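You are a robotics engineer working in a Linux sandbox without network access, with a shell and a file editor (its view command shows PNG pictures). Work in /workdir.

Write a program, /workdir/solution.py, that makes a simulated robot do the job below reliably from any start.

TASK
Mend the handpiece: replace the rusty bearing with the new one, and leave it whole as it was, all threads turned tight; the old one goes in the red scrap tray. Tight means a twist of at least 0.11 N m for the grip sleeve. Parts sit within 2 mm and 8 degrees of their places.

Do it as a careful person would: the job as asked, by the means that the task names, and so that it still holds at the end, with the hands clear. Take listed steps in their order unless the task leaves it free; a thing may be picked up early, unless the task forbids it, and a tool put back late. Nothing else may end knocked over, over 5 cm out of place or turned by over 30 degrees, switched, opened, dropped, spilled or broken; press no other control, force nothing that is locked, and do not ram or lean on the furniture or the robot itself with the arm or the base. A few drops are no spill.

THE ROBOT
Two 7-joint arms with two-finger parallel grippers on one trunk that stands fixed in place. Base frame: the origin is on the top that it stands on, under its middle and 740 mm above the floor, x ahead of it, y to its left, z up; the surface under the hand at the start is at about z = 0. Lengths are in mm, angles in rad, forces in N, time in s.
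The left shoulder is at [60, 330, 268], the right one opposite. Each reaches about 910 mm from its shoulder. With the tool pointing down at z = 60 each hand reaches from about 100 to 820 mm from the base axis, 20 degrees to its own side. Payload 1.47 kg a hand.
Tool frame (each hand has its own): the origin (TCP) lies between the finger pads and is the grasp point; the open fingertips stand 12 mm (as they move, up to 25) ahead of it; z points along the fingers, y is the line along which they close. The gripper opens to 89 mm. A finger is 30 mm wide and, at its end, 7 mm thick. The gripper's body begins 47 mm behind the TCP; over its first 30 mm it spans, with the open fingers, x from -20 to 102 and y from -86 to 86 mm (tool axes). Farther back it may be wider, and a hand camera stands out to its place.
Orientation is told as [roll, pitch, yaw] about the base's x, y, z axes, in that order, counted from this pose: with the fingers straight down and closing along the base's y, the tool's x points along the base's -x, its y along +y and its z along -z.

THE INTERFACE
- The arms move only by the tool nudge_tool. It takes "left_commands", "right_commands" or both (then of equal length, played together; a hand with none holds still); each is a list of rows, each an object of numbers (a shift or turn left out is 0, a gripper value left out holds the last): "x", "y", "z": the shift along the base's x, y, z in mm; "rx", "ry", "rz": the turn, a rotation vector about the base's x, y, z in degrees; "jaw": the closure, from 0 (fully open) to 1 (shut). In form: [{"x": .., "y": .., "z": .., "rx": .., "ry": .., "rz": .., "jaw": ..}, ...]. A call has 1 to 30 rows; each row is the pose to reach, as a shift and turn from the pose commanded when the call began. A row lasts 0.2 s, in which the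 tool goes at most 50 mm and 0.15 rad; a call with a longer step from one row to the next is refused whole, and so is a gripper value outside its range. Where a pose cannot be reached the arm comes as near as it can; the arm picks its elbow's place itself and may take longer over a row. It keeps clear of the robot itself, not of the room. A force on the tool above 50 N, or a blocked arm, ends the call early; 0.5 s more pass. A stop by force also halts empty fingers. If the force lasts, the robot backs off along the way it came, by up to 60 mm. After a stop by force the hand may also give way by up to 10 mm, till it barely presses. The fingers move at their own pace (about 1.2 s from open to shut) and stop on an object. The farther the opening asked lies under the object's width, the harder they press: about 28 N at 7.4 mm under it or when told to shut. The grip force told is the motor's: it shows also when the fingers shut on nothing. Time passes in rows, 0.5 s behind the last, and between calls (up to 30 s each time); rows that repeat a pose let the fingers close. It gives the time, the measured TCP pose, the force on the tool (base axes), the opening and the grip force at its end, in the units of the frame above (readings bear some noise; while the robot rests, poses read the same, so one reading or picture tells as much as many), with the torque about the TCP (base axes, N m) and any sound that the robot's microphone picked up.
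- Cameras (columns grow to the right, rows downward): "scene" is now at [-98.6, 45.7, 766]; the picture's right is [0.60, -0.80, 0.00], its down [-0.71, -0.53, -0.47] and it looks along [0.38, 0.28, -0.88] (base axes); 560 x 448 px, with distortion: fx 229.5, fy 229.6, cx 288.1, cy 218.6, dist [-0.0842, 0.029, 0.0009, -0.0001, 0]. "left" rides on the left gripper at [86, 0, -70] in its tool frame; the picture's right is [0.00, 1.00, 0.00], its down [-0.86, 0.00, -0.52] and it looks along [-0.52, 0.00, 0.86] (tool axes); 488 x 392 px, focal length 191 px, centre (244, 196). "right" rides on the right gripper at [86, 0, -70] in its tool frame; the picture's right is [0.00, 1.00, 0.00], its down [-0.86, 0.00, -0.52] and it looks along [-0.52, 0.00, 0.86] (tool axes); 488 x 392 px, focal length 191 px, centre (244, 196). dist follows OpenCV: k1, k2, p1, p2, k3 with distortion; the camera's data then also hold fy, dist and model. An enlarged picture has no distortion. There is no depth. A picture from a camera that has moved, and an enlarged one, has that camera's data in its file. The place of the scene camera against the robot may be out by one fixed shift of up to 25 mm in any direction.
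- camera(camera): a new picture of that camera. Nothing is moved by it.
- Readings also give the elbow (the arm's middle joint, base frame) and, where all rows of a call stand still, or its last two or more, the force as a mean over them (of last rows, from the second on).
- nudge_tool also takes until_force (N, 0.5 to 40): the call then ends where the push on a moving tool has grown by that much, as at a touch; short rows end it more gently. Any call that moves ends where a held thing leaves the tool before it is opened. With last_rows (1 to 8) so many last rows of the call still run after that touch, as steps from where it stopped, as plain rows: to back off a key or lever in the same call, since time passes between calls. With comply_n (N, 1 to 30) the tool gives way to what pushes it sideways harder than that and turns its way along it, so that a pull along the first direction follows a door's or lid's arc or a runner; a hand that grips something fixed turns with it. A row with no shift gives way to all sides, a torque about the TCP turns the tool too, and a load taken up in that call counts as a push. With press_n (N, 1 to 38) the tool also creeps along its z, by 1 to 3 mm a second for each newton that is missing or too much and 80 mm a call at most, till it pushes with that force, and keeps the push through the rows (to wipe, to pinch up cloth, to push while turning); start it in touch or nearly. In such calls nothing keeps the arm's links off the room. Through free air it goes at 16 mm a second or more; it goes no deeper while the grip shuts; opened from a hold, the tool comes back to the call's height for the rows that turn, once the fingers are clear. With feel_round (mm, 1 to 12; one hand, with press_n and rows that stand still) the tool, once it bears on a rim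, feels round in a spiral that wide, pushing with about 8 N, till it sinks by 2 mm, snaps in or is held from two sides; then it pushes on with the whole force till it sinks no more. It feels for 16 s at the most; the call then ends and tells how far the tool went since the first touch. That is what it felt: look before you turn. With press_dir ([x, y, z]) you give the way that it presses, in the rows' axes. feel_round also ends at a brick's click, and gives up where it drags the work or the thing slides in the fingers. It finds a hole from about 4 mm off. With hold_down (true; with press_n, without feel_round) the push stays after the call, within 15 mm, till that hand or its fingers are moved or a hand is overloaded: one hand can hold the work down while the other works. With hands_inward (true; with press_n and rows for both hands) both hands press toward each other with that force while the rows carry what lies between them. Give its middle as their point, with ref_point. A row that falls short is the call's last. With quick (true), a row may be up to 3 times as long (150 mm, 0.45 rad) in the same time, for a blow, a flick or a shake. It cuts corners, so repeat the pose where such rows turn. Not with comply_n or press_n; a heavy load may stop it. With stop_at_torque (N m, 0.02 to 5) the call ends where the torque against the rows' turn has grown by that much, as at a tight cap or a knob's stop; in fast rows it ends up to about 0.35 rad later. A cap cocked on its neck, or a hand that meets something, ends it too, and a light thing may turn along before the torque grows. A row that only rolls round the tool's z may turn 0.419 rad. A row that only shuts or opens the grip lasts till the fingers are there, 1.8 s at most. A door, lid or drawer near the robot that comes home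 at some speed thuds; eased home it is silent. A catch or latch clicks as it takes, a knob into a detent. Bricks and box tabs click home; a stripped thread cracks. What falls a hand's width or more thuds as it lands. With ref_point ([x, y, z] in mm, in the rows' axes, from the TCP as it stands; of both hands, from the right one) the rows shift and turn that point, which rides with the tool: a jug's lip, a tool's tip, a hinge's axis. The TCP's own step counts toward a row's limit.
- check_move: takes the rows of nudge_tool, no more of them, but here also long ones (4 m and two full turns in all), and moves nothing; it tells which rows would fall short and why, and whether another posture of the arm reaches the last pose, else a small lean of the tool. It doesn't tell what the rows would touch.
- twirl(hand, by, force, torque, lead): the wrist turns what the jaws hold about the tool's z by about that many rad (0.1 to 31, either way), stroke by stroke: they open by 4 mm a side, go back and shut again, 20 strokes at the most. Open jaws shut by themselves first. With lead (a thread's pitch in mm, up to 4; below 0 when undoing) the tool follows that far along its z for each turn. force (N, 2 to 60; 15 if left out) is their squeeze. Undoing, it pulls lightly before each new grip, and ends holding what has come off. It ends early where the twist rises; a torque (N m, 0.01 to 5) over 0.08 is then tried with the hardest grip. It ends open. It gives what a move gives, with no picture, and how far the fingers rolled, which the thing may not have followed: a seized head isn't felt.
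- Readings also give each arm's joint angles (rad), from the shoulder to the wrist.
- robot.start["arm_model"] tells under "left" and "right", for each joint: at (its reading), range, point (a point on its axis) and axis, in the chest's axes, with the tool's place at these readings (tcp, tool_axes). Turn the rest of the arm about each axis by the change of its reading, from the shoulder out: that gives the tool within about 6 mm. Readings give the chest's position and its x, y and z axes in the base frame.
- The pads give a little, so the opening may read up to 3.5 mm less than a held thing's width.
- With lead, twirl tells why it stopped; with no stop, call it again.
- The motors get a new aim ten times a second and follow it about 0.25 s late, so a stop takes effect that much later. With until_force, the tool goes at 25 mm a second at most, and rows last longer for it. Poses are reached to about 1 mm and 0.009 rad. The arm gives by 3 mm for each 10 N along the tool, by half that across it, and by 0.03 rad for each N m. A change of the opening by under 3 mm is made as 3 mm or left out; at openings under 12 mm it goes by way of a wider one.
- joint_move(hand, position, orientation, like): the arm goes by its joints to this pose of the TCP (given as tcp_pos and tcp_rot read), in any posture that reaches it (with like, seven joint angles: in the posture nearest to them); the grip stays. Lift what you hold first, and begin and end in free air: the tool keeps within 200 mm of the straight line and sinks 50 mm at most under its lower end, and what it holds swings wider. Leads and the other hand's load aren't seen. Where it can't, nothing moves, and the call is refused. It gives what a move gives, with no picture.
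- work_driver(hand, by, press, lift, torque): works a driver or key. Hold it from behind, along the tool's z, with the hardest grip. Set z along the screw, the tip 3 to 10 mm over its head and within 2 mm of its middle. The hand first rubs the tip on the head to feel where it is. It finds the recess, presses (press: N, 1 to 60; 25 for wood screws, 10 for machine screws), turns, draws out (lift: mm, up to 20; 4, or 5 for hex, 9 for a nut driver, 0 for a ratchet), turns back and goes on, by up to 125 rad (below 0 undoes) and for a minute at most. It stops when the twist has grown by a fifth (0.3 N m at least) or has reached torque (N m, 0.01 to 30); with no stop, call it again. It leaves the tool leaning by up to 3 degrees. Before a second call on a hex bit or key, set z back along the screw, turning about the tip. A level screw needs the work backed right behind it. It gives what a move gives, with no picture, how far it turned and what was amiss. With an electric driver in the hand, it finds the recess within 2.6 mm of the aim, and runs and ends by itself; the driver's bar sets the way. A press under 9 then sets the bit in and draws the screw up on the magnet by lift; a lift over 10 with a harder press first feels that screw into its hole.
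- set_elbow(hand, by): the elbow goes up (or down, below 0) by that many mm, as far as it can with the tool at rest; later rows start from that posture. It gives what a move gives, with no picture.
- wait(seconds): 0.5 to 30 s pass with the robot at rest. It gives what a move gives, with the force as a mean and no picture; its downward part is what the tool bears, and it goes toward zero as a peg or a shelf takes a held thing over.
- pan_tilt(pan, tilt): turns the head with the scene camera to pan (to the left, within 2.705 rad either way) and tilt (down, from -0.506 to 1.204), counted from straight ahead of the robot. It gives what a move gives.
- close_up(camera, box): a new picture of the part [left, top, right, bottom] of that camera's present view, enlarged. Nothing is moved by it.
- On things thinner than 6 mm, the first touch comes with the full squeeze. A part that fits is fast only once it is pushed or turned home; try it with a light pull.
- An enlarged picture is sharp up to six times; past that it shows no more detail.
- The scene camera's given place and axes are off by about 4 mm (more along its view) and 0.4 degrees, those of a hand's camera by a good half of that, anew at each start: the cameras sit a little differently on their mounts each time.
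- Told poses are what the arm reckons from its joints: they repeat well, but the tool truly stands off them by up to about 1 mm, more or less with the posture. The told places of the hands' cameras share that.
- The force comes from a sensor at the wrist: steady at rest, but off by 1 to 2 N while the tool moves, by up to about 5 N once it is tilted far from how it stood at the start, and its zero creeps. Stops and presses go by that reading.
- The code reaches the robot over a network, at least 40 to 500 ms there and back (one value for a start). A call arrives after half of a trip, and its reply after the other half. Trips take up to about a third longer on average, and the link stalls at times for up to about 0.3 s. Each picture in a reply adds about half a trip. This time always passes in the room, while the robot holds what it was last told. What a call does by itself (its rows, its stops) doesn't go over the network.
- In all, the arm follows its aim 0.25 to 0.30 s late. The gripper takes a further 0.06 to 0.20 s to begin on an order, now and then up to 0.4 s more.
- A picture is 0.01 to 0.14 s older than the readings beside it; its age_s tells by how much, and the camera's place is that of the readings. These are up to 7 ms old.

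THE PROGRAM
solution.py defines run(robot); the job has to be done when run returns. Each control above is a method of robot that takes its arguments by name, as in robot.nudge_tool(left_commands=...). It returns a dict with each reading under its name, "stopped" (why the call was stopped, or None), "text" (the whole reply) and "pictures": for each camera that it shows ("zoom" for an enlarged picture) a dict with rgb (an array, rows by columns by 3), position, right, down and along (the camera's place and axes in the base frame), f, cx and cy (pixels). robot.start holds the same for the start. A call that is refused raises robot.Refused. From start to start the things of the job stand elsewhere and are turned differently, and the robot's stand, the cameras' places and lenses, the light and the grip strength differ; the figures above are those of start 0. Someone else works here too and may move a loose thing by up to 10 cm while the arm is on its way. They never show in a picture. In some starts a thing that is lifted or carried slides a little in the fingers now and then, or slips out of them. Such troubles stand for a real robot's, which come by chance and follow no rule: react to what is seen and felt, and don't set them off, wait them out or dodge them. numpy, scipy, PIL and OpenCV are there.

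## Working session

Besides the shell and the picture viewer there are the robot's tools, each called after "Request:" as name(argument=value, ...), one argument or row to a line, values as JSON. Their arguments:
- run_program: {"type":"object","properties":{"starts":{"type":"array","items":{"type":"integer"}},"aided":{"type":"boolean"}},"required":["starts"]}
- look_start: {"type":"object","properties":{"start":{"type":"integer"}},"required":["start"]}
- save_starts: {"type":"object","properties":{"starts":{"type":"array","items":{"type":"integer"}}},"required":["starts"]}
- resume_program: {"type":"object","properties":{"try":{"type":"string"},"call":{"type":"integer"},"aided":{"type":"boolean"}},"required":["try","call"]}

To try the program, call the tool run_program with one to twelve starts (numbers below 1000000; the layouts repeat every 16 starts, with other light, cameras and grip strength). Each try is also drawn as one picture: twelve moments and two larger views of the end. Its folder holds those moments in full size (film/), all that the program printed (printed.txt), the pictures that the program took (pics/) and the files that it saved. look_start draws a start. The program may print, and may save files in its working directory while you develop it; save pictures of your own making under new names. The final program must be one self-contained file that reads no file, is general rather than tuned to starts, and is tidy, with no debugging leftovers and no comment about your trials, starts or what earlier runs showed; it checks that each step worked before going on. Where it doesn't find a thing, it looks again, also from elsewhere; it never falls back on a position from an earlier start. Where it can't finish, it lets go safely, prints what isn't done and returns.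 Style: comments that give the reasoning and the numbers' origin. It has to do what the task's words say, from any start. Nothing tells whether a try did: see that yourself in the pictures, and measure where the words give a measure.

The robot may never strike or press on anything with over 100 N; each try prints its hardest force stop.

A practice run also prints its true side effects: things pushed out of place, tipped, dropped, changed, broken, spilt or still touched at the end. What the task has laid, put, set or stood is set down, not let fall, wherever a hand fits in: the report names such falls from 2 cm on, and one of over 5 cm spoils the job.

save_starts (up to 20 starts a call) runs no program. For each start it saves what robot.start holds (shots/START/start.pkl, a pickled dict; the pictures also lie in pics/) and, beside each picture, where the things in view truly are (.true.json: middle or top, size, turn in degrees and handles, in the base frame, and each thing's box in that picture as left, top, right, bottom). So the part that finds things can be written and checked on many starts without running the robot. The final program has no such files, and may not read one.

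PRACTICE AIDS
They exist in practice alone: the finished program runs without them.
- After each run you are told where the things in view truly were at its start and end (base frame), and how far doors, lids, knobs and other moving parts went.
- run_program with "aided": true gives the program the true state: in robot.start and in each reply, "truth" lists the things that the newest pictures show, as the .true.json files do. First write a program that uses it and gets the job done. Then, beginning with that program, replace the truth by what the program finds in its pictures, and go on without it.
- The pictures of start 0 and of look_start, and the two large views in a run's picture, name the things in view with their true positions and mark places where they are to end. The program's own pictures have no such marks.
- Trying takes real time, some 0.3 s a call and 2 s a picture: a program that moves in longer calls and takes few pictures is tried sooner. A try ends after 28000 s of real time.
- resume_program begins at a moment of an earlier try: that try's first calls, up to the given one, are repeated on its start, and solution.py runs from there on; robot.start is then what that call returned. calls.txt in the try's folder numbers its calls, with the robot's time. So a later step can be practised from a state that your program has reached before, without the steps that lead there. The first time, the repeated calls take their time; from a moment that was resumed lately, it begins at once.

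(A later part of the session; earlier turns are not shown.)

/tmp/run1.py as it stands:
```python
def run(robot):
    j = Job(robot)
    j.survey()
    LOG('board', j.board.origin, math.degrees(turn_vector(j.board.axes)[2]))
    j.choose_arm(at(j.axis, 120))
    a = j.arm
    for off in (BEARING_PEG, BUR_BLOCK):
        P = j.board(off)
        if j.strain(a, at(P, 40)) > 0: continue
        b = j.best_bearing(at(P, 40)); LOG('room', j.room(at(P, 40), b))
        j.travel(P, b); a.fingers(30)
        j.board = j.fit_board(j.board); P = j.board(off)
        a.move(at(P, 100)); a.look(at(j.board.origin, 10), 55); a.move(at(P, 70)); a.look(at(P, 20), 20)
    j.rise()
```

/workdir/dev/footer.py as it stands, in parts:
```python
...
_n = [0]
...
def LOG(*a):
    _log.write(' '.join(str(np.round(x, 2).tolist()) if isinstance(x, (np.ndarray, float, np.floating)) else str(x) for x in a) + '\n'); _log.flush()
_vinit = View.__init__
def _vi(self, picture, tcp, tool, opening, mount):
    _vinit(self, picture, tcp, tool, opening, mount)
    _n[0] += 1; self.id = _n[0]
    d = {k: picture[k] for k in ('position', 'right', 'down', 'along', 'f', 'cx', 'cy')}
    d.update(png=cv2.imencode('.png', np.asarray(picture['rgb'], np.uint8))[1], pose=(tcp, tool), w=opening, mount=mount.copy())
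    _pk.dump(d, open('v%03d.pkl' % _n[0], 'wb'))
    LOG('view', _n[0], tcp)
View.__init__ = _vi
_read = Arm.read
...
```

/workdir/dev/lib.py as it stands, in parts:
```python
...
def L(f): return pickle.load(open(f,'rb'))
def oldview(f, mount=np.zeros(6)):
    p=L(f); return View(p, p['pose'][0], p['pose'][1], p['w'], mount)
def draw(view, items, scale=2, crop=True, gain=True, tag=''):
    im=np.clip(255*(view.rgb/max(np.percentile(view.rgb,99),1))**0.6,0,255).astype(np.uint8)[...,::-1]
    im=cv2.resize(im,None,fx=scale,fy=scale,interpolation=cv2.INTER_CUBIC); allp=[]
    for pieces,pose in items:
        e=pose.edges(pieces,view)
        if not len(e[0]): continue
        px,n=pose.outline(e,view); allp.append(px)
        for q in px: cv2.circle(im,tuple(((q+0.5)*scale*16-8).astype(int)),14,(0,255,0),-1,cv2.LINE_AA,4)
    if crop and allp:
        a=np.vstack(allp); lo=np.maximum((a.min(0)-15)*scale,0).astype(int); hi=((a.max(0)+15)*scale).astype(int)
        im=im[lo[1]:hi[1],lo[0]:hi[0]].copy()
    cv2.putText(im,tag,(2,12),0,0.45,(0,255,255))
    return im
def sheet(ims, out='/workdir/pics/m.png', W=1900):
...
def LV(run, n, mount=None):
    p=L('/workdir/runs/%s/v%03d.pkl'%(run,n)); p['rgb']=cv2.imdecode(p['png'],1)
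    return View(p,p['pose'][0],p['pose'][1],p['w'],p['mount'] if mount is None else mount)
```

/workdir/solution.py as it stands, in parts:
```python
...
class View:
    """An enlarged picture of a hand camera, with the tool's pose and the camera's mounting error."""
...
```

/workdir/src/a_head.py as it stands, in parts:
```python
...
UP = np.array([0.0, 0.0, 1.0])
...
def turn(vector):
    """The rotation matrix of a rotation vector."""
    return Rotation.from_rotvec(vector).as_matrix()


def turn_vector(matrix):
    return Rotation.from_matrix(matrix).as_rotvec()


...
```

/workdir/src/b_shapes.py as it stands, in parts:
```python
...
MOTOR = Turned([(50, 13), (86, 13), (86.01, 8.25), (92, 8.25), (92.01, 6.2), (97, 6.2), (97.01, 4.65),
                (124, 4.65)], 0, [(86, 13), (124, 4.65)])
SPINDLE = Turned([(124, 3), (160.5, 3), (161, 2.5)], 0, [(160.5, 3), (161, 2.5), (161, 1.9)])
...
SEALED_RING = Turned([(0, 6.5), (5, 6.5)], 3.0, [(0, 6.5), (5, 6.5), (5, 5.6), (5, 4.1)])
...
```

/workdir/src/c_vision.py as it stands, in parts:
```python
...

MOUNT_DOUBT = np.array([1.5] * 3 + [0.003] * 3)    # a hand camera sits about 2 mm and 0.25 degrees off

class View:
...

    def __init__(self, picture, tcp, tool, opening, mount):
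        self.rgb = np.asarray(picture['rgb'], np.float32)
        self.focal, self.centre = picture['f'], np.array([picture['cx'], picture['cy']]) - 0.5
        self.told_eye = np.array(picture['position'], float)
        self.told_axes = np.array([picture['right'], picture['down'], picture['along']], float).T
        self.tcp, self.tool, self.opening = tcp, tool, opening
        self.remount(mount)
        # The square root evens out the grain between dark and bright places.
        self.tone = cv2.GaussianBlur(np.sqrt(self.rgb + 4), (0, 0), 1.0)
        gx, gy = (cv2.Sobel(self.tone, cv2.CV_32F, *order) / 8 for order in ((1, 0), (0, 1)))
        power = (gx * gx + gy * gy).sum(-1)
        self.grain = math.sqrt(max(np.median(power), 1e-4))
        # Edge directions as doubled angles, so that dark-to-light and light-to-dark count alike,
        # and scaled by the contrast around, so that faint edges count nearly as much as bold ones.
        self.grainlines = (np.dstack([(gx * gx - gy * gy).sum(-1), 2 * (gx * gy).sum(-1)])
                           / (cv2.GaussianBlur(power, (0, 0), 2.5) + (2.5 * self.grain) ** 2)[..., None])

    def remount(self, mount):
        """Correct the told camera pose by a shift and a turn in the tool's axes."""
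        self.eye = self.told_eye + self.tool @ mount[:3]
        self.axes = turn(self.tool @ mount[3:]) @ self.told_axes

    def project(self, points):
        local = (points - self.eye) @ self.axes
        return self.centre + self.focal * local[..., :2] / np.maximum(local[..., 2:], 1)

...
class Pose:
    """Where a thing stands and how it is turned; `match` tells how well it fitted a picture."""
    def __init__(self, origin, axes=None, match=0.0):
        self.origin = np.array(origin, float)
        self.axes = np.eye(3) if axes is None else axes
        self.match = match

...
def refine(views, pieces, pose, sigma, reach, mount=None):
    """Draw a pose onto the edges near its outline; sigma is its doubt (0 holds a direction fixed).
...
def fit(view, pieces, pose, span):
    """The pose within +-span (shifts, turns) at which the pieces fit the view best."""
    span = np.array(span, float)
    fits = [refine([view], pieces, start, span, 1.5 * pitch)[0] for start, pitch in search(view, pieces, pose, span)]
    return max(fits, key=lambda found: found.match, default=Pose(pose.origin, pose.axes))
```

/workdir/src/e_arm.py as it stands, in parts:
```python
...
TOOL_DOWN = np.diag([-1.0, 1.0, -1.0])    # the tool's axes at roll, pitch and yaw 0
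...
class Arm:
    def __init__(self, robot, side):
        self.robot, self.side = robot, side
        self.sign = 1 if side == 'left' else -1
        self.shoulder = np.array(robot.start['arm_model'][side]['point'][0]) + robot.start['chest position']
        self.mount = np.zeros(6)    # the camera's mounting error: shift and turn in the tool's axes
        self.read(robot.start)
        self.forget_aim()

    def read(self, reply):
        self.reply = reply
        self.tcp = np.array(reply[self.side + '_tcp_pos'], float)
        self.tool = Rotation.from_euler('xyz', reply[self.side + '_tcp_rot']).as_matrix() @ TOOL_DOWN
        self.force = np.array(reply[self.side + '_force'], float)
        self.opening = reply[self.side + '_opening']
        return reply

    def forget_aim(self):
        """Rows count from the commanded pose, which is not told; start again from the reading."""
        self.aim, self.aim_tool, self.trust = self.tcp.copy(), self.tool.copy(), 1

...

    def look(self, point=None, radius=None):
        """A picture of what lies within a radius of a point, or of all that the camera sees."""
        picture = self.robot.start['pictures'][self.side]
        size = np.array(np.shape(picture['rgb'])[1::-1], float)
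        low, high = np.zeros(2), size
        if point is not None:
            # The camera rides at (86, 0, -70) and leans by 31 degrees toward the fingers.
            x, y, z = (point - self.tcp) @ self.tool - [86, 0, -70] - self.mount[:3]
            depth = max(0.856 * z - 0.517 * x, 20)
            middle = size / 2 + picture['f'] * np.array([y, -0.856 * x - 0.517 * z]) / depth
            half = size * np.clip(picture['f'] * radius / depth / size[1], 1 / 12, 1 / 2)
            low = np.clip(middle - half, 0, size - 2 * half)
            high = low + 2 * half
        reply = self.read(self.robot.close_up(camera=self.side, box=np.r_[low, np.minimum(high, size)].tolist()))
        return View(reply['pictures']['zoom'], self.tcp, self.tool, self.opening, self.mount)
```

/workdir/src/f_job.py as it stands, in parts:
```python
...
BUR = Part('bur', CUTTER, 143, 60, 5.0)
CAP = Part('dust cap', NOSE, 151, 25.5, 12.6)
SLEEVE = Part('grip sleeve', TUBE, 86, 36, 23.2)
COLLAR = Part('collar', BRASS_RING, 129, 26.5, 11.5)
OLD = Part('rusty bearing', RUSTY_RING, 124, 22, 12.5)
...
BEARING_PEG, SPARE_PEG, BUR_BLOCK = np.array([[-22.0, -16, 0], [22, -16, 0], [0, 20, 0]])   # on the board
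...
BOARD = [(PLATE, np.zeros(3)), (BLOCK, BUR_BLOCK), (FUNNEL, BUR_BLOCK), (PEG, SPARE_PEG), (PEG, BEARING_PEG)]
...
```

Request:
run_program(
  starts=[3,4,13,12],
)

```text
start 3: the program crashed; ended at 5 s after 3 calls; force stops 0; side effects: none; picture: runs/025_start3/film.png
truly, at the start (base frame, mm): new bearing middle [284.0, 269.0, 21.0], turned -53.0 degrees; grip sleeve middle [265.0, 172.0, 118.0], turned -90.0 degrees; dust cap middle [265.0, 172.0, 156.0], turned -90.0 degrees; scrap top [196.0, 107.0, 4.0], turned 47.0 degrees
truly, at the end (base frame, mm): new bearing middle [284.0, 269.0, 21.0], turned -53.0 degrees; grip sleeve middle [265.0, 172.0, 118.0], turned -90.0 degrees; dust cap middle [265.0, 172.0, 156.0], turned -90.0 degrees; scrap top [196.0, 107.0, 4.0], turned 47.0 degrees; red scrap tray middle [196.0, 107.0, 10.0], turned 47.0 degrees; yellow lower cast middle [249.0, -57.0, 17.0], turned -90.0 degrees; parts board middle [310.0, 261.0, 13.0], turned -53.0 degrees; handpiece leaflet middle [584.0, 172.0, 133.0], turned -90.0 degrees
Traceback (most recent call last):
  File "solution.py", line 719, in run
    j.survey()
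    ~~~~~~~~^^
  File "solution.py", line 627, in survey
    plan = Plan(arm.look(), place, 400)
                ~~~~~~~~^^
  File "solution.py", line 494, in look
    reply = self.read(self.robot.close_up(camera=self.side, box=np.r_[low, np.minimum(high, size)].tolist()))
  File "solution.py", line 711, in _rd
    _read(self, reply)
    ~~~~~^^^^^^^^^^^^^
  File "solution.py", line 397, in read
    self.tcp = np.array(reply[self.side + '_tcp_pos'], float)
                        ~~~~~^^^^^^^^^^^^^^^^^^^^^^^^
KeyError: 'right_tcp_pos'

start 4: the program crashed; ended at 5 s after 3 calls; force stops 0; side effects: none; picture: runs/025_start4/film.png
truly, at the start (base frame, mm): grip sleeve middle [215.0, 422.0, 118.0], turned -90.0 degrees; dust cap middle [215.0, 422.0, 156.0], turned -90.0 degrees; scrap top [106.0, 592.0, 4.0], turned 3.0 degrees; lower articulator frame middle [250.0, -20.0, 14.0], turned -90.0 degrees; red post middle [364.0, -136.0, 50.0], turned -90.0 degrees; articulator leaflet middle [579.0, -20.0, 133.0], turned -90.0 degrees; upper articulator frame middle [353.0, 150.0, 10.0], turned -90.0 degrees; cross bar middle [385.0, -20.0, 4.0], turned -90.0 degrees
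truly, at the end (base frame, mm): trimming bur middle [215.0, 422.0, 169.0], turned -90.0 degrees; grip sleeve middle [215.0, 422.0, 118.0], turned -90.0 degrees; dust cap middle [215.0, 422.0, 156.0], turned -90.0 degrees; scrap top [106.0, 592.0, 4.0], turned 3.0 degrees; upper articulator frame middle [353.0, 150.0, 10.0], turned -90.0 degrees; black mounting plate middle [200.0, 98.0, 7.0], turned -90.0 degrees; lower articulator frame middle [250.0, -20.0, 14.0], turned -90.0 degrees; yellow lower cast middle [199.0, 193.0, 17.0], turned -90.0 degrees; cross bar middle [385.0, -20.0, 4.0], turned -90.0 degrees; red post middle [364.0, -136.0, 50.0], turned -90.0 degrees; articulator leaflet middle [579.0, -20.0, 133.0], turned -90.0 degrees
Traceback (most recent call last):
  File "solution.py", line 719, in run
    j.survey()
    ~~~~~~~~^^
  File "solution.py", line 627, in survey
    plan = Plan(arm.look(), place, 400)
                ~~~~~~~~^^
  File "solution.py", line 494, in look
    reply = self.read(self.robot.close_up(camera=self.side, box=np.r_[low, np.minimum(high, size)].tolist()))
  File "solution.py", line 711, in _rd
    _read(self, reply)
    ~~~~~^^^^^^^^^^^^^
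  File "solution.py", line 397, in read
    self.tcp = np.array(reply[self.side + '_tcp_pos'], float)
                        ~~~~~^^^^^^^^^^^^^^^^^^^^^^^^
KeyError: 'right_tcp_pos'

start 13: the program crashed; ended at 5 s after 3 calls; force stops 0; side effects: none; picture: runs/025_start13/film.png
truly, at the start (base frame, mm): trimming bur middle [265.0, 222.0, 169.0], turned -90.0 degrees; grip sleeve middle [265.0, 222.0, 118.0], turned -90.0 degrees; dust cap middle [265.0, 222.0, 156.0], turned -90.0 degrees; scrap top [351.0, 201.0, 4.0], turned -133.0 degrees; parts board middle [310.0, 336.0, 13.0], turned -105.0 degrees; yellow lower cast middle [249.0, -7.0, 17.0], turned -90.0 degrees
truly, at the end (base frame, mm): trimming bur middle [265.0, 222.0, 169.0], turned -90.0 degrees; grip sleeve middle [265.0, 222.0, 118.0], turned -90.0 degrees; dust cap middle [265.0, 222.0, 156.0], turned -90.0 degrees; scrap top [351.0, 201.0, 4.0], turned -133.0 degrees; yellow lower cast middle [249.0, -7.0, 17.0], turned -90.0 degrees; red scrap tray middle [351.0, 201.0, 10.0], turned -133.0 degrees; handpiece leaflet middle [584.0, 222.0, 133.0], turned -90.0 degrees; upper articulator frame middle [403.0, -50.0, 10.0], turned -90.0 degrees; black mounting plate middle [250.0, -102.0, 7.0], turned -90.0 degrees
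Traceback (most recent call last):
  File "solution.py", line 719, in run
    j.survey()
    ~~~~~~~~^^
  File "solution.py", line 627, in survey
    plan = Plan(arm.look(), place, 400)
                ~~~~~~~~^^
  File "solution.py", line 494, in look
    reply = self.read(self.robot.close_up(camera=self.side, box=np.r_[low, np.minimum(high, size)].tolist()))
  File "solution.py", line 711, in _rd
    _read(self, reply)
    ~~~~~^^^^^^^^^^^^^
  File "solution.py", line 397, in read
    self.tcp = np.array(reply[self.side + '_tcp_pos'], float)
                        ~~~~~^^^^^^^^^^^^^^^^^^^^^^^^
KeyError: 'right_tcp_pos'

start 12: the program crashed; ended at 6 s after 3 calls; force stops 0; side effects: none; picture: runs/025_start12/film.png
truly, at the start (base frame, mm): grip sleeve middle [265.0, 172.0, 118.0], turned -90.0 degrees; dust cap middle [265.0, 172.0, 156.0], turned -90.0 degrees; scrap top [265.0, 59.0, 4.0], turned -90.0 degrees; red scrap tray middle [265.0, 59.0, 10.0], turned -90.0 degrees
truly, at the end (base frame, mm): grip sleeve middle [265.0, 172.0, 118.0], turned -90.0 degrees; dust cap middle [265.0, 172.0, 156.0], turned -90.0 degrees; scrap top [265.0, 59.0, 4.0], turned -90.0 degrees; red scrap tray middle [265.0, 59.0, 10.0], turned -90.0 degrees; parts board middle [374.0, 221.0, 13.0], turned -85.0 degrees; yellow lower cast middle [249.0, -57.0, 17.0], turned -90.0 degrees; handpiece leaflet middle [584.0, 172.0, 133.0], turned -90.0 degrees
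Traceback (most recent call last):
  File "solution.py", line 719, in run
    j.survey()
    ~~~~~~~~^^
  File "solution.py", line 627, in survey
    plan = Plan(arm.look(), place, 400)
                ~~~~~~~~^^
  File "solution.py", line 494, in look
    reply = self.read(self.robot.close_up(camera=self.side, box=np.r_[low, np.minimum(high, size)].tolist()))
  File "solution.py", line 711, in _rd
    _read(self, reply)
    ~~~~~^^^^^^^^^^^^^
  File "solution.py", line 397, in read
    self.tcp = np.array(reply[self.side + '_tcp_pos'], float)
                        ~~~~~^^^^^^^^^^^^^^^^^^^^^^^^
KeyError: 'right_tcp_pos'
```

```bash
cd /workdir && ./py - <<'E'
s=open('src/e_arm.py').read()
old=s[s.index("    def look(self"):]
s=s.replace(old,'''    def look(self, point=None, radius=None):
        """A picture of what lies within a radius of a point, or of all that the camera sees."""
        low, high = np.zeros(2), self.frame
        if point is not None:
            x, y, depth = ((point - self.tcp) @ self.tool - self.lens - self.mount[:3]) @ self.lens_axes
            scale = self.focal / max(depth, 20)
            half = self.frame * np.clip(scale * radius / self.frame[1], 1 / 12, 1 / 2)    # sharp up to 6 times
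            low = np.clip(self.frame / 2 + scale * np.array([x, y]) - half, 0, self.frame - 2 * half)
            high = np.minimum(low + 2 * half, self.frame)
        picture = self.robot.close_up(camera=self.side, box=np.r_[low, high].tolist())['pictures']['zoom']
        return View(picture, self.tcp, self.tool, self.opening, self.mount)


''')
s=s.replace('''        self.read(robot.start)
        self.forget_aim()
''','''        self.read(robot.start)
        self.forget_aim()
        picture = robot.start['pictures'][side]
        self.frame, self.focal = np.array(np.shape(picture['rgb'])[1::-1], float), picture['f']
        self.lens = (picture['position'] - self.tcp) @ self.tool
        self.lens_axes = self.tool.T @ np.array([picture['right'], picture['down'], picture['along']]).T
''')
open('src/e_arm.py','w').write(s)
s=open('dev/footer.py').read()
s=s.replace("LOG('view', _n[0], tcp)","LOG('view', _n[0], tcp, 'lens', (self.told_eye - tcp) @ tool)")
open('dev/footer.py','w').write(s)
E
cat > dev/tail.py <<'E'

_run = run
def run(robot):
    import traceback
    try: _run(robot)
    except Exception as e:
        LOG(traceback.format_exc()); print('EXC', repr(e)[:200])
E
cat > dev/build.sh <<'E'
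#!/bin/sh
# build.sh [extra files]: solution.py = src + dev hooks + extra
cd /workdir; cat src/[a-z]_*.py dev/footer.py "$@" dev/tail.py > solution.py
E
dev/build.sh /tmp/run1.py
```

```text
(no output)
```

Request:
run_program(
  starts=[3],
  aided=true,
)

```text
start 3: the program ran to its end; ended at 57 s after 39 calls; force stops 0; side effects: none; picture: runs/026_start3/film.png
truly, at the start (base frame, mm): new bearing middle [284.0, 269.0, 21.0], turned -53.0 degrees; grip sleeve middle [265.0, 172.0, 118.0], turned -90.0 degrees; dust cap middle [265.0, 172.0, 156.0], turned -90.0 degrees; scrap top [196.0, 107.0, 4.0], turned 47.0 degrees
truly, at the end (base frame, mm): new bearing middle [284.0, 269.0, 21.0], turned -53.0 degrees; grip sleeve middle [265.0, 172.0, 118.0], turned -90.0 degrees; scrap top [196.0, 107.0, 4.0], turned 47.0 degrees; parts board middle [310.0, 261.0, 13.0], turned -53.0 degrees; handpiece leaflet middle [584.0, 172.0, 133.0], turned -90.0 degrees; red scrap tray middle [196.0, 107.0, 10.0], turned 47.0 degrees; yellow lower cast middle [249.0, -57.0, 17.0], turned -90.0 degrees; upper articulator frame middle [403.0, -100.0, 10.0], turned -90.0 degrees
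```

```bash
cd /workdir && cat runs/026_start3/log.txt | cut -c1-260
```

```text
  l t4 [125.9, 704.4, 449.2] b80 tilt [6.0, -3.0] F [-0.2, 0.2, 0.1] w 88.7 
  r t5 [300.0, 99.9, 399.9] b-180 tilt [-340.0, 2.0] F [-0.1, 0.1, -0.4] w 88.7 
view 1 [300.0, 99.9, 399.9] lens [85.3, -0.1, -69.75]
view 2 [300.0, 99.9, 399.9] lens [85.34, -0.3, -69.84]
holder [556.0, 10.0, 0.0] 0.54 [573.15, 20.55, 0.0] 0.15
view 3 [300.0, 99.9, 399.9] lens [85.34, -0.4, -69.84]
holder [264.0, 170.0, 0.0] 0.35 [264.9, 170.97, 0.0] 0.66
board [310.0, 260.0, 0.0] 0.76
tray [196.0, 106.0, 0.0] 0.85
view 4 [300.0, 99.9, 399.9] lens [85.34, -0.4, -69.84]
board fits [0.16, 0.21, 0.74, 0.27]
board [310.11, 260.05, 0.0] -52.38
  r t10 [300.0, 99.8, 399.8] b-180 tilt [-340.0, 3.0] F [0.0, -0.1, -0.4] w 88.7 
  r t13 [125.6, -704.4, 450.3] b-80 tilt [4.0, 3.0] F [-0.1, -0.1, -0.3] w 88.7 
  l t16 [264.6, 170.4, 399.6] b-38 tilt [-1.0, 1.0] F [0.1, 0.2, 0.0] w 88.7 
  l t20 [265.1, 171.5, 259.9] b-152 tilt [-0.0, 2.0] F [0.2, 0.1, 0.2] w 88.7 
  l t22 [265.0, 171.5, 259.9] b-152 tilt [-0.0, 2.0] F [0.2, 0.0, 0.1] w 69.9 
view 5 [265.0, 171.5, 259.9] lens [86.08, 0.1, -69.99]
first [262.74, 169.06, 0.0] 0.67
  l t23 [262.2, 169.4, 205.0] b-152 tilt [-1.0, 3.0] F [0.0, 0.0, -0.4] w 69.9 
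view 6 [262.2, 169.4, 205.0] lens [86.21, 0.03, -70.2]
  l t26 [263.3, 169.2, 245.4] b-95 tilt [2.0, -2.0] F [0.0, 0.3, -0.2] w 69.9 
view 7 [263.3, 169.2, 245.4] lens [86.09, 0.38, -70.43]
  l t28 [263.1, 169.2, 204.8] b-38 tilt [0.0, 0.0] F [0.1, 0.0, -0.1] w 69.9 
view 8 [263.1, 169.2, 204.8] lens [85.32, 0.53, -70.2]
  l t30 [262.9, 169.0, 245.4] b20 tilt [5.0, 2.0] F [-0.1, 0.3, -0.2] w 69.9 
view 9 [262.9, 169.0, 245.4] lens [84.77, -0.21, -69.98]
  l t33 [263.0, 169.3, 205.3] b77 tilt [-7.0, 2.0] F [0.1, 0.2, 0.2] w 69.9 
view 10 [263.0, 169.3, 205.3] lens [85.19, -0.73, -69.9]
fits [[262.72, 169.03, 0.68], [265.99, 168.83, 0.64], [267.7, 171.33, 0.64], [266.53, 174.43, 0.66], [263.38, 175.19, 0.68]]
mount [264.43, 171.87, -2.62, 1.73, -0.42] [264.32, 171.8, 0.05] [0.42, 0.18] 0.66 [-3.45, 1.44, 0.08] [-1.87, 2.68, -0.37]
room 12.88
  l t38 [262.7, 169.2, 238.6] b77 tilt [-2.0, -1.0] F [-0.2, 0.2, -0.3] w 69.9 
  l t40 [284.3, 267.9, 238.0] b13 tilt [-2.0, -3.0] F [0.1, -0.4, -0.1] w 69.9 
  l t42 [284.3, 268.0, 237.8] b13 tilt [-2.0, -5.0] F [0.0, -0.1, -0.4] w 30.0 
view 11 [284.3, 268.0, 237.8] lens [84.83, -0.02, -70.06]
board fits [0.75, 0.17, 0.16, 0.18]
  l t46 [283.7, 268.8, 100.0] b13 tilt [0.0, 0.0] F [0.2, 0.3, -0.1] w 30.0 
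view 12 [283.7, 268.8, 100.0] lens [84.97, -0.18, -70.0]
  l t47 [283.7, 268.4, 70.5] b13 tilt [2.0, 0.0] F [0.2, -0.1, 0.0] w 30.0 
view 13 [283.7, 268.4, 70.5] lens [84.84, -0.17, -69.83]
room 32.29
  l t49 [283.8, 268.8, 237.9] b13 tilt [4.0, -1.0] F [-0.1, -0.1, -0.1] w 30.0 
  l t50 [326.4, 272.6, 237.9] b-7 tilt [-3.0, -2.0] F [-0.2, 0.3, -0.1] w 30.0 
  l t51 [326.0, 272.7, 237.7] b-7 tilt [-2.0, -2.0] F [-0.2, 0.2, -0.1] w 30.0 
view 14 [326.0, 272.7, 237.7] lens [85.03, 0.29, -70.07]
board fits [0.74, 0.17, 0.16, 0.14]
  l t54 [326.3, 272.6, 100.2] b-7 tilt [-3.0, -2.0] F [-0.2, 0.0, -0.2] w 30.0 
view 15 [326.3, 272.6, 100.2] lens [84.95, 0.19, -69.85]
  l t56 [326.2, 272.9, 70.1] b-7 tilt [-3.0, -2.0] F [-0.1, 0.1, 0.0] w 30.0 
view 16 [326.2, 272.9, 70.1] lens [85.17, 0.36, -70.26]
  l t57 [326.0, 272.9, 238.0] b-7 tilt [-0.0, -2.0] F [0.1, 0.1, 0.0] w 30.0 
```

```bash
cd /workdir && cat > /tmp/a.py <<'E'
from lib import *
N=np.array([[0,1,0],[-0.856,0,-0.517],[-0.517,0,0.856]]).T
u,_,vt=np.linalg.svd(N); N=u@vt
for n in range(1,17):
    v=LV('026_start3',n)
    d=v.told_eye-v.tcp-v.tool@[86,0,-70]
    r=turn_vector(v.told_axes@(v.tool@N).T)
    print(n, v.tcp, 'b%4.0f'%math.degrees(math.atan2(v.tool[1,0],v.tool[0,0])),'dpos base',d.round(2),'tool',(d@v.tool).round(2),'rot base',(1000*r).round(1),'tool',(1000*r@v.tool).round(1))
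print(v.told_eye, v.told_axes)
for s in range(6):
    st=L(f'shots/{s}/start.pkl')
    for side in ('left','right'):
        p=st['pictures'][side]; tool=Rotation.from_euler('xyz',st[side+'_tcp_rot']).as_matrix()@TOOL_DOWN
        print(s,side,(np.array(p['position'])-st[side+'_tcp_pos']-tool@[86,0,-70]).round(2), (1000*turn_vector(np.array([p['right'],p['down'],p['along']]).T@(tool@N).T)).round(1))
E
./py /tmp/a.py
```

```text
1 [300.   99.9 399.9] b-180 dpos base [ 0.57 -0.1  -0.47] tool [-0.7  -0.1   0.25] rot base [-1.4 -0.   0.5] tool [ 1.4 -0.  -0. ]
2 [300.   99.9 399.9] b-180 dpos base [ 0.57 -0.3  -0.37] tool [-0.66 -0.3   0.16] rot base [-0.3 -0.2  0.3] tool [ 0.4 -0.2 -0.2]
3 [300.   99.9 399.9] b-180 dpos base [ 0.57 -0.4  -0.37] tool [-0.66 -0.4   0.16] rot base [-0.3 -0.7  0.2] tool [ 0.3 -0.7 -0.1]
4 [300.   99.9 399.9] b-180 dpos base [ 0.57 -0.4  -0.37] tool [-0.66 -0.4   0.16] rot base [-0.3 -0.7  0.2] tool [ 0.3 -0.7 -0.1]
5 [265.  171.5 259.9] b-152 dpos base [-0.12  0.05 -0.01] tool [0.08 0.1  0.01] rot base [-1.3 -1.2  1.3] tool [ 1.7 -0.5 -1.3]
6 [262.2 169.4 205. ] b-152 dpos base [-0.2  -0.07  0.2 ] tool [ 0.21  0.03 -0.2 ] rot base [-1.1 -1.5 -0.2] tool [ 1.6 -0.8  0.2]
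7 [263.3 169.2 245.4] b -95 dpos base [-0.39 -0.06  0.43] tool [ 0.09  0.38 -0.43] rot base [-0.1 -1.2  0.8] tool [ 1.2  0.  -0.8]
8 [263.1 169.2 204.8] b -38 dpos base [-0.86  0.    0.2 ] tool [-0.68  0.53 -0.2 ] rot base [-1.3 -0.4 -0.3] tool [-0.7  1.1  0.3]
9 [262.9 169.  245.4] b  20 dpos base [-1.23 -0.21 -0.03] tool [-1.23 -0.21  0.02] rot base [-2.2 -0.9 -0.7] tool [-2.4  0.1  0.7]
10 [263.  169.3 205.3] b  77 dpos base [-0.9  -0.62 -0.1 ] tool [-0.81 -0.73  0.1 ] rot base [-1.8 -1.9  0.2] tool [-2.2 -1.3 -0.2]
11 [284.3 268.  237.8] b  13 dpos base [-1.14 -0.24  0.06] tool [-1.17 -0.02 -0.06] rot base [-1.8 -1.  -0.4] tool [-2.   0.6  0.4]
12 [283.7 268.8 100. ] b  13 dpos base [-1.04 -0.05  0.  ] tool [-1.03 -0.18  0.  ] rot base [-1.6 -1.5  1.9] tool [-1.9  1.1 -1.9]
13 [283.7 268.4  70.5] b  13 dpos base [-1.17 -0.09 -0.17] tool [-1.16 -0.17  0.17] rot base [-2.1 -0.5 -0. ] tool [-2.2 -0.   0. ]
14 [326.  272.7 237.7] b  -7 dpos base [-1.   -0.18  0.07] tool [-0.97  0.29 -0.07] rot base [-1.2 -1.3 -0.1] tool [-1.1  1.4  0.1]
15 [326.3 272.6 100.2] b  -7 dpos base [-1.07 -0.07 -0.14] tool [-1.05  0.19  0.15] rot base [-1.1 -0.4  0.9] tool [-1.   0.5 -0.9]
16 [326.2 272.9  70.1] b  -7 dpos base [-0.87 -0.27  0.26] tool [-0.83  0.36 -0.26] rot base [-1.1 -1.7  0.1] tool [-0.9  1.8 -0.1]
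[411.  263.  140.1] [[-0.1133 -0.8497 -0.515 ]
 [-0.9936  0.0984  0.0562]
 [ 0.0029  0.518  -0.8553]]
0 left [ 1.36  0.4  -0.47] [ 0.4 -1.9 -1.4]
0 right [-0.2  0.3 -0.7] [-0.1 -0.9 -1.5]
1 left [ 0.4 -1.2 -0.1] [0.7 1.6 1.3]
1 right [ 0.8   0.33 -0.9 ] [1.5 0.5 1.1]
2 left [ 0.5 -0.6  0.1] [-0.6 -0.5 -0. ]
2 right [ 0.8  0.2 -0.5] [ 0.9 -1.2  0.3]
3 left [-0.2   0.19 -0.3 ] [-2.2 -0.7  0.3]
3 right [ 0.4 -0.2 -0. ] [-1.8 -0.9  0.1]
4 left [-0.17  0.2  -0.09] [-0.5  0.7  0.1]
4 right [ 0.4 -0.7 -0.3] [-0.9  0.7  0.7]
5 left [ 1.   0.  -0.1] [-0.4  0.9  0.3]
5 right [-0.1  0.  -0.4] [-0.7  1.9  0.4]
```

```bash
cd /workdir && ./py - <<'E'
s=open('src/c_vision.py').read()
old=s[s.index("    def __init__(self, picture, tcp"):s.index("        # The square root evens")]
s=s.replace(old,'''    def __init__(self, picture, arm):
        self.rgb = np.asarray(picture['rgb'], np.float32)
        self.focal, self.centre = picture['f'], np.array([picture['cx'], picture['cy']]) - 0.5
        # The camera's pose is reckoned from the tool's, as it is the tool that must meet what is seen.
        self.tcp, self.tool, self.opening = arm.tcp, arm.tool, arm.opening
        self.lens, self.lens_axes = arm.lens, arm.lens_axes
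        self.remount(arm.mount)
''')
old=s[s.index("        self.eye = self.told_eye"):s.index("    def project")]
s=s.replace(old,'''        self.eye = self.tcp + self.tool @ (self.lens + mount[:3])
        self.axes = self.tool @ turn(mount[3:]) @ self.lens_axes

''')
s=s.replace("np.array([1.5] * 3 + [0.003] * 3)","np.array([2.0] * 3 + [0.003] * 3)")
open('src/c_vision.py','w').write(s)
s=open('src/e_arm.py').read()
s=s.replace("View(picture, self.tcp, self.tool, self.opening, self.mount)","View(picture, self)")
open('src/e_arm.py','w').write(s)
s=open('dev/footer.py').read()
old=s[s.index("def _vi("):s.index("View.__init__ = _vi")]
s=s.replace(old,'''def _vi(self, picture, arm):
    _vinit(self, picture, arm)
    _n[0] += 1; self.id = _n[0]
    d = {k: picture[k] for k in ('position', 'right', 'down', 'along', 'f', 'cx', 'cy')}
    d.update(png=cv2.imencode('.png', np.asarray(picture['rgb'], np.uint8))[1], pose=(arm.tcp, arm.tool), w=arm.opening, mount=arm.mount.copy(), lens=(arm.lens, arm.lens_axes))
    _pk.dump(d, open('v%03d.pkl' % _n[0], 'wb'))
    LOG('view', _n[0])
''')
open('dev/footer.py','w').write(s)
s=open('dev/lib.py').read()
s=s[:s.index('def LV(')]
old=s[s.index('def oldview'):s.index('def draw')]
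s=s.replace(old,'''from types import SimpleNamespace as NS
_N=np.array([[0,1,0],[-0.856,0,-0.517],[-0.517,0,0.856]]).T; _u,_,_vt=np.linalg.svd(_N); NOM=(np.array([86,0,-70.]),_u@_vt)
def mkview(p, mount):
    l=p.get('lens',NOM)
    return View(p, NS(tcp=p['pose'][0],tool=p['pose'][1],opening=p['w'],lens=l[0],lens_axes=l[1],mount=mount))
def oldview(f, mount=np.zeros(6)): return mkview(L(f), mount)
def LV(run, n, mount=None):
    run=glob.glob('/workdir/runs/%s*'%run)[0]
    p=L('%s/v%03d.pkl'%(run,n)); p['rgb']=cv2.imdecode(p['png'],1)
    return mkview(p, p['mount'] if mount is None else mount)
''')
open('dev/lib.py','w').write(s)
E
cat > /tmp/a.py <<'E'
from lib import *
H=[(MOTOR,np.zeros(3)),(SPINDLE,np.zeros(3))]+[(p.shape,p.seat*UP) for p in (OLD,COLLAR,SLEEVE,CAP,BUR)]
vs=[LV('026_start3',n) for n in range(6,11)]
pose,m=refine(vs,H,Pose([265,172,0]),[1,1,.5,.002,.002,0],5,np.array([-3.5,1.5,0,0,0,0]))
print(pose.origin,pose.axes[:2,2]*1000,pose.match,m)
ims=[draw(v,[(H,pose)],1.6) for v in vs[:4]]
B=BOARD+[(SEALED_RING,BEARING_PEG+18*UP)]
for n in (12,13,16):
    v=LV('026_start3',n,m); r=fit(v,B,Pose([310,261,0],turn(-0.92*UP)),[3,3,0,0,0,0.05]); print(n,r.origin,r.match,turn_vector(r.axes))
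    ims.append(draw(v,[(B,r)],2 if n==12 else 1.6))
sheet(ims)
E
./py /tmp/a.py
```

```text
[2.64650753e+02 1.72406680e+02 2.70885764e-02] [ 1.26606319 -1.36490605] 0.6581754731131182 [-3.93450439e+00  1.40207887e+00  7.87051021e-02 -1.51674336e-03
  2.27830450e-03 -2.80013812e-04]
12 [309.34558423 260.514573     0.        ] 0.7824519488841366 [ 0.          0.         -0.93269571]
13 [309.66517717 261.38802368   0.        ] 0.8146846577440259 [ 0.          0.         -0.90120436]
16 [308.78912831 261.40653227   0.        ] 0.44436499050238143 [ 0.         0.        -0.9244895]
```

View /workdir/pics/m.png

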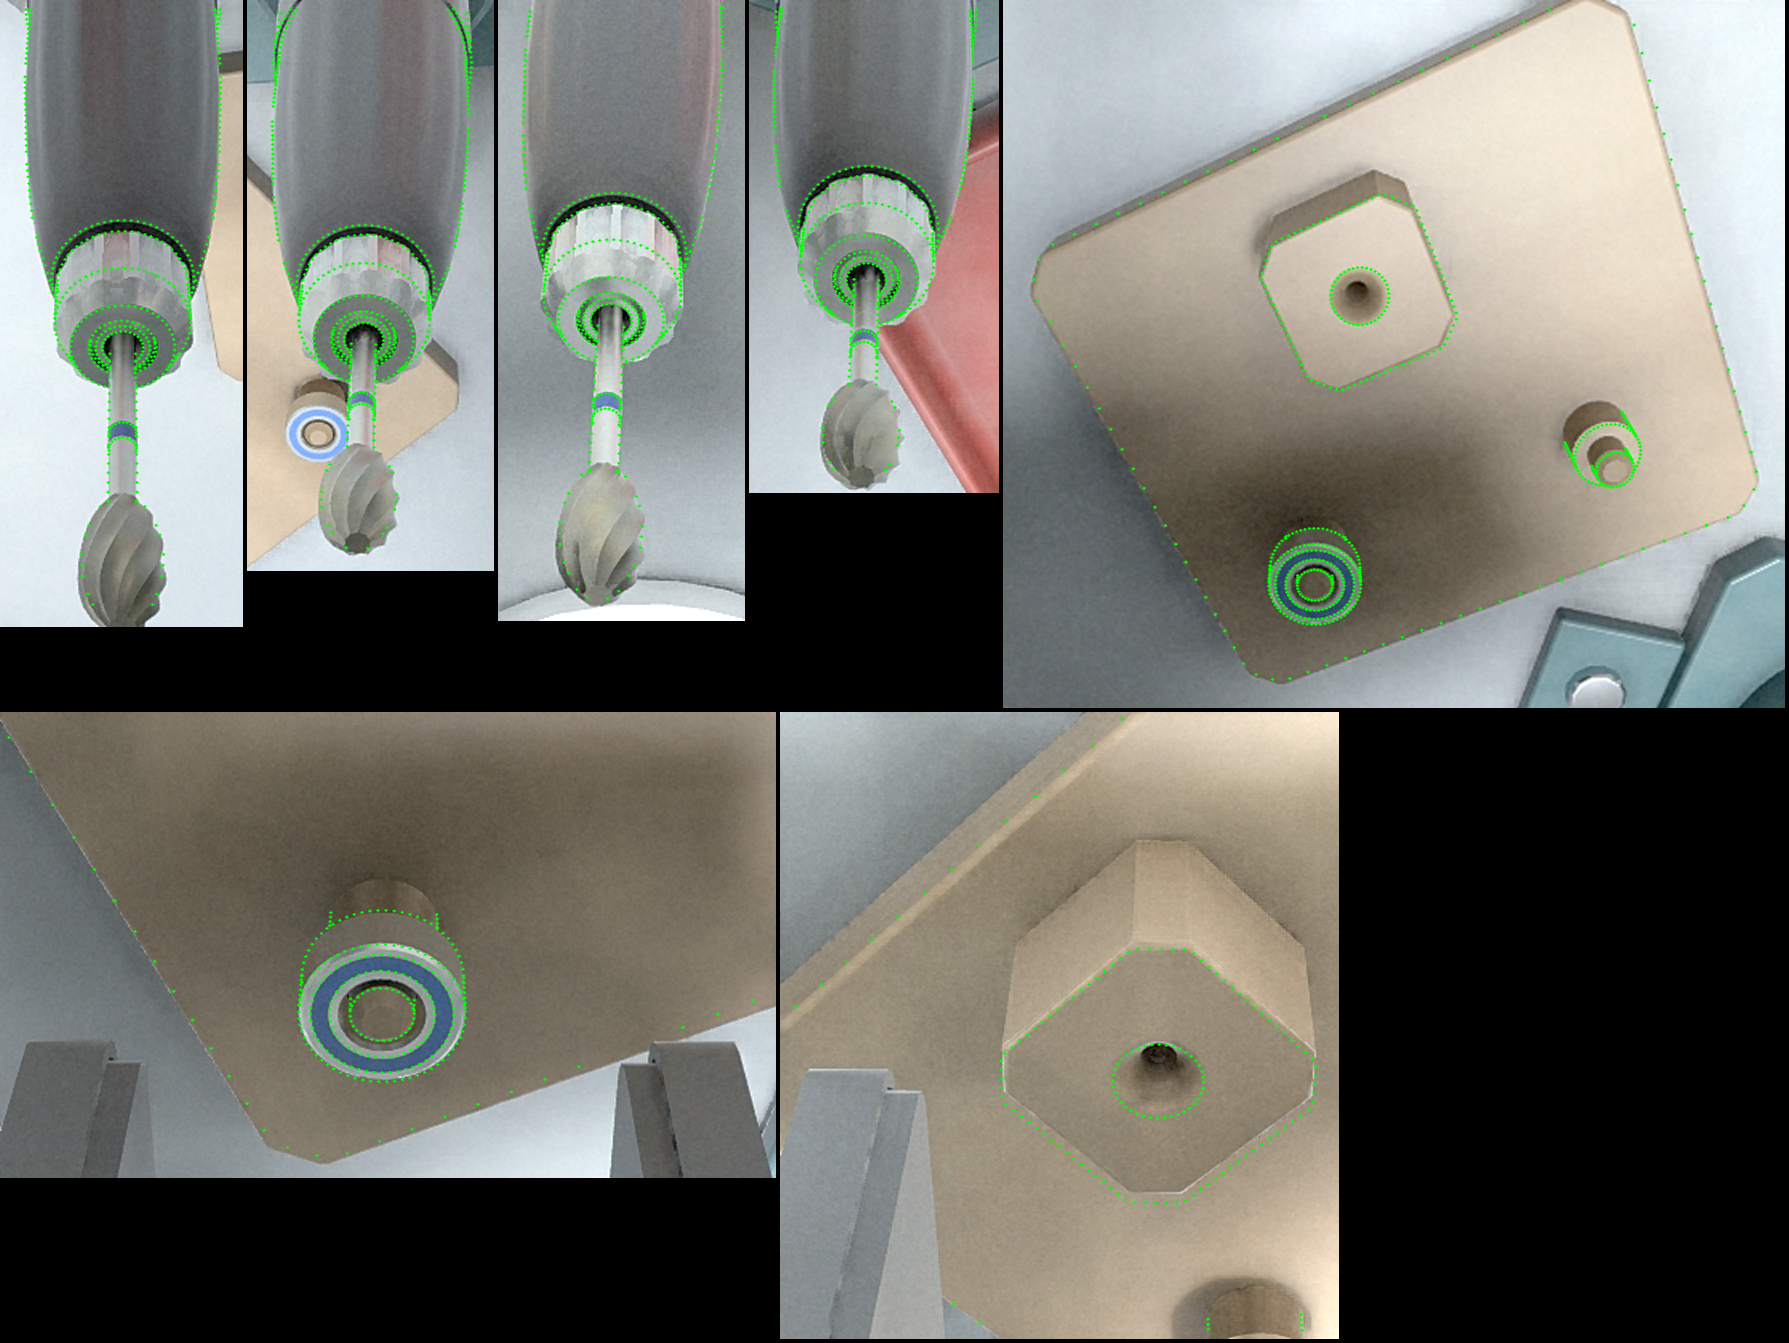

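```bash
cd /workdir && grep -h -i twirl runs/0{14,15,21,22}_start0/calls.txt | sort -u | cut -c1-220; grep -h -A4 -i "twirl\|tw " runs/0{14,15,21,22}_start0/printed.txt | grep '|' | sort | uniq -c | cut -c1-330; grep -h -i "feel\|felt\|sank" runs/0{16,17,18,19,20}_start0/printed.txt | sort -u | cut -c1-300; grep -h "feel_round" runs/0{16,17,18,19,20}_start0/solution.py | sort -u
```

```text
122 208.4 s twirl
124 225.8 s twirl
340 580.6 s twirl
342 600.5 s twirl
      1      | fingers rolled: -16.93
      1      | fingers rolled: -3.142
      1      | fingers rolled: 0.017
      1      | fingers rolled: 18.85
      1      | stopped: it has come off its thread and is still held
      1      | stopped: the twist at the wrist rose to the torque asked for
      2      | strokes: 2
      1      | strokes: 6
      1      | strokes: 7
feel t 399.5 p [265.3, 172.5, 179.0] r [0.004, 0.003, -1.694] F [0.0, -3.8, 7.8] T [-0.09, -0.06, -0.02] op 12.4 g 28.2 
    a.move([265,172,184],down(-98)); a.play([(a.ap,a.aR)]*5, press_n=10, feel_round=2); a.show('feel'); a.tr('new')
```

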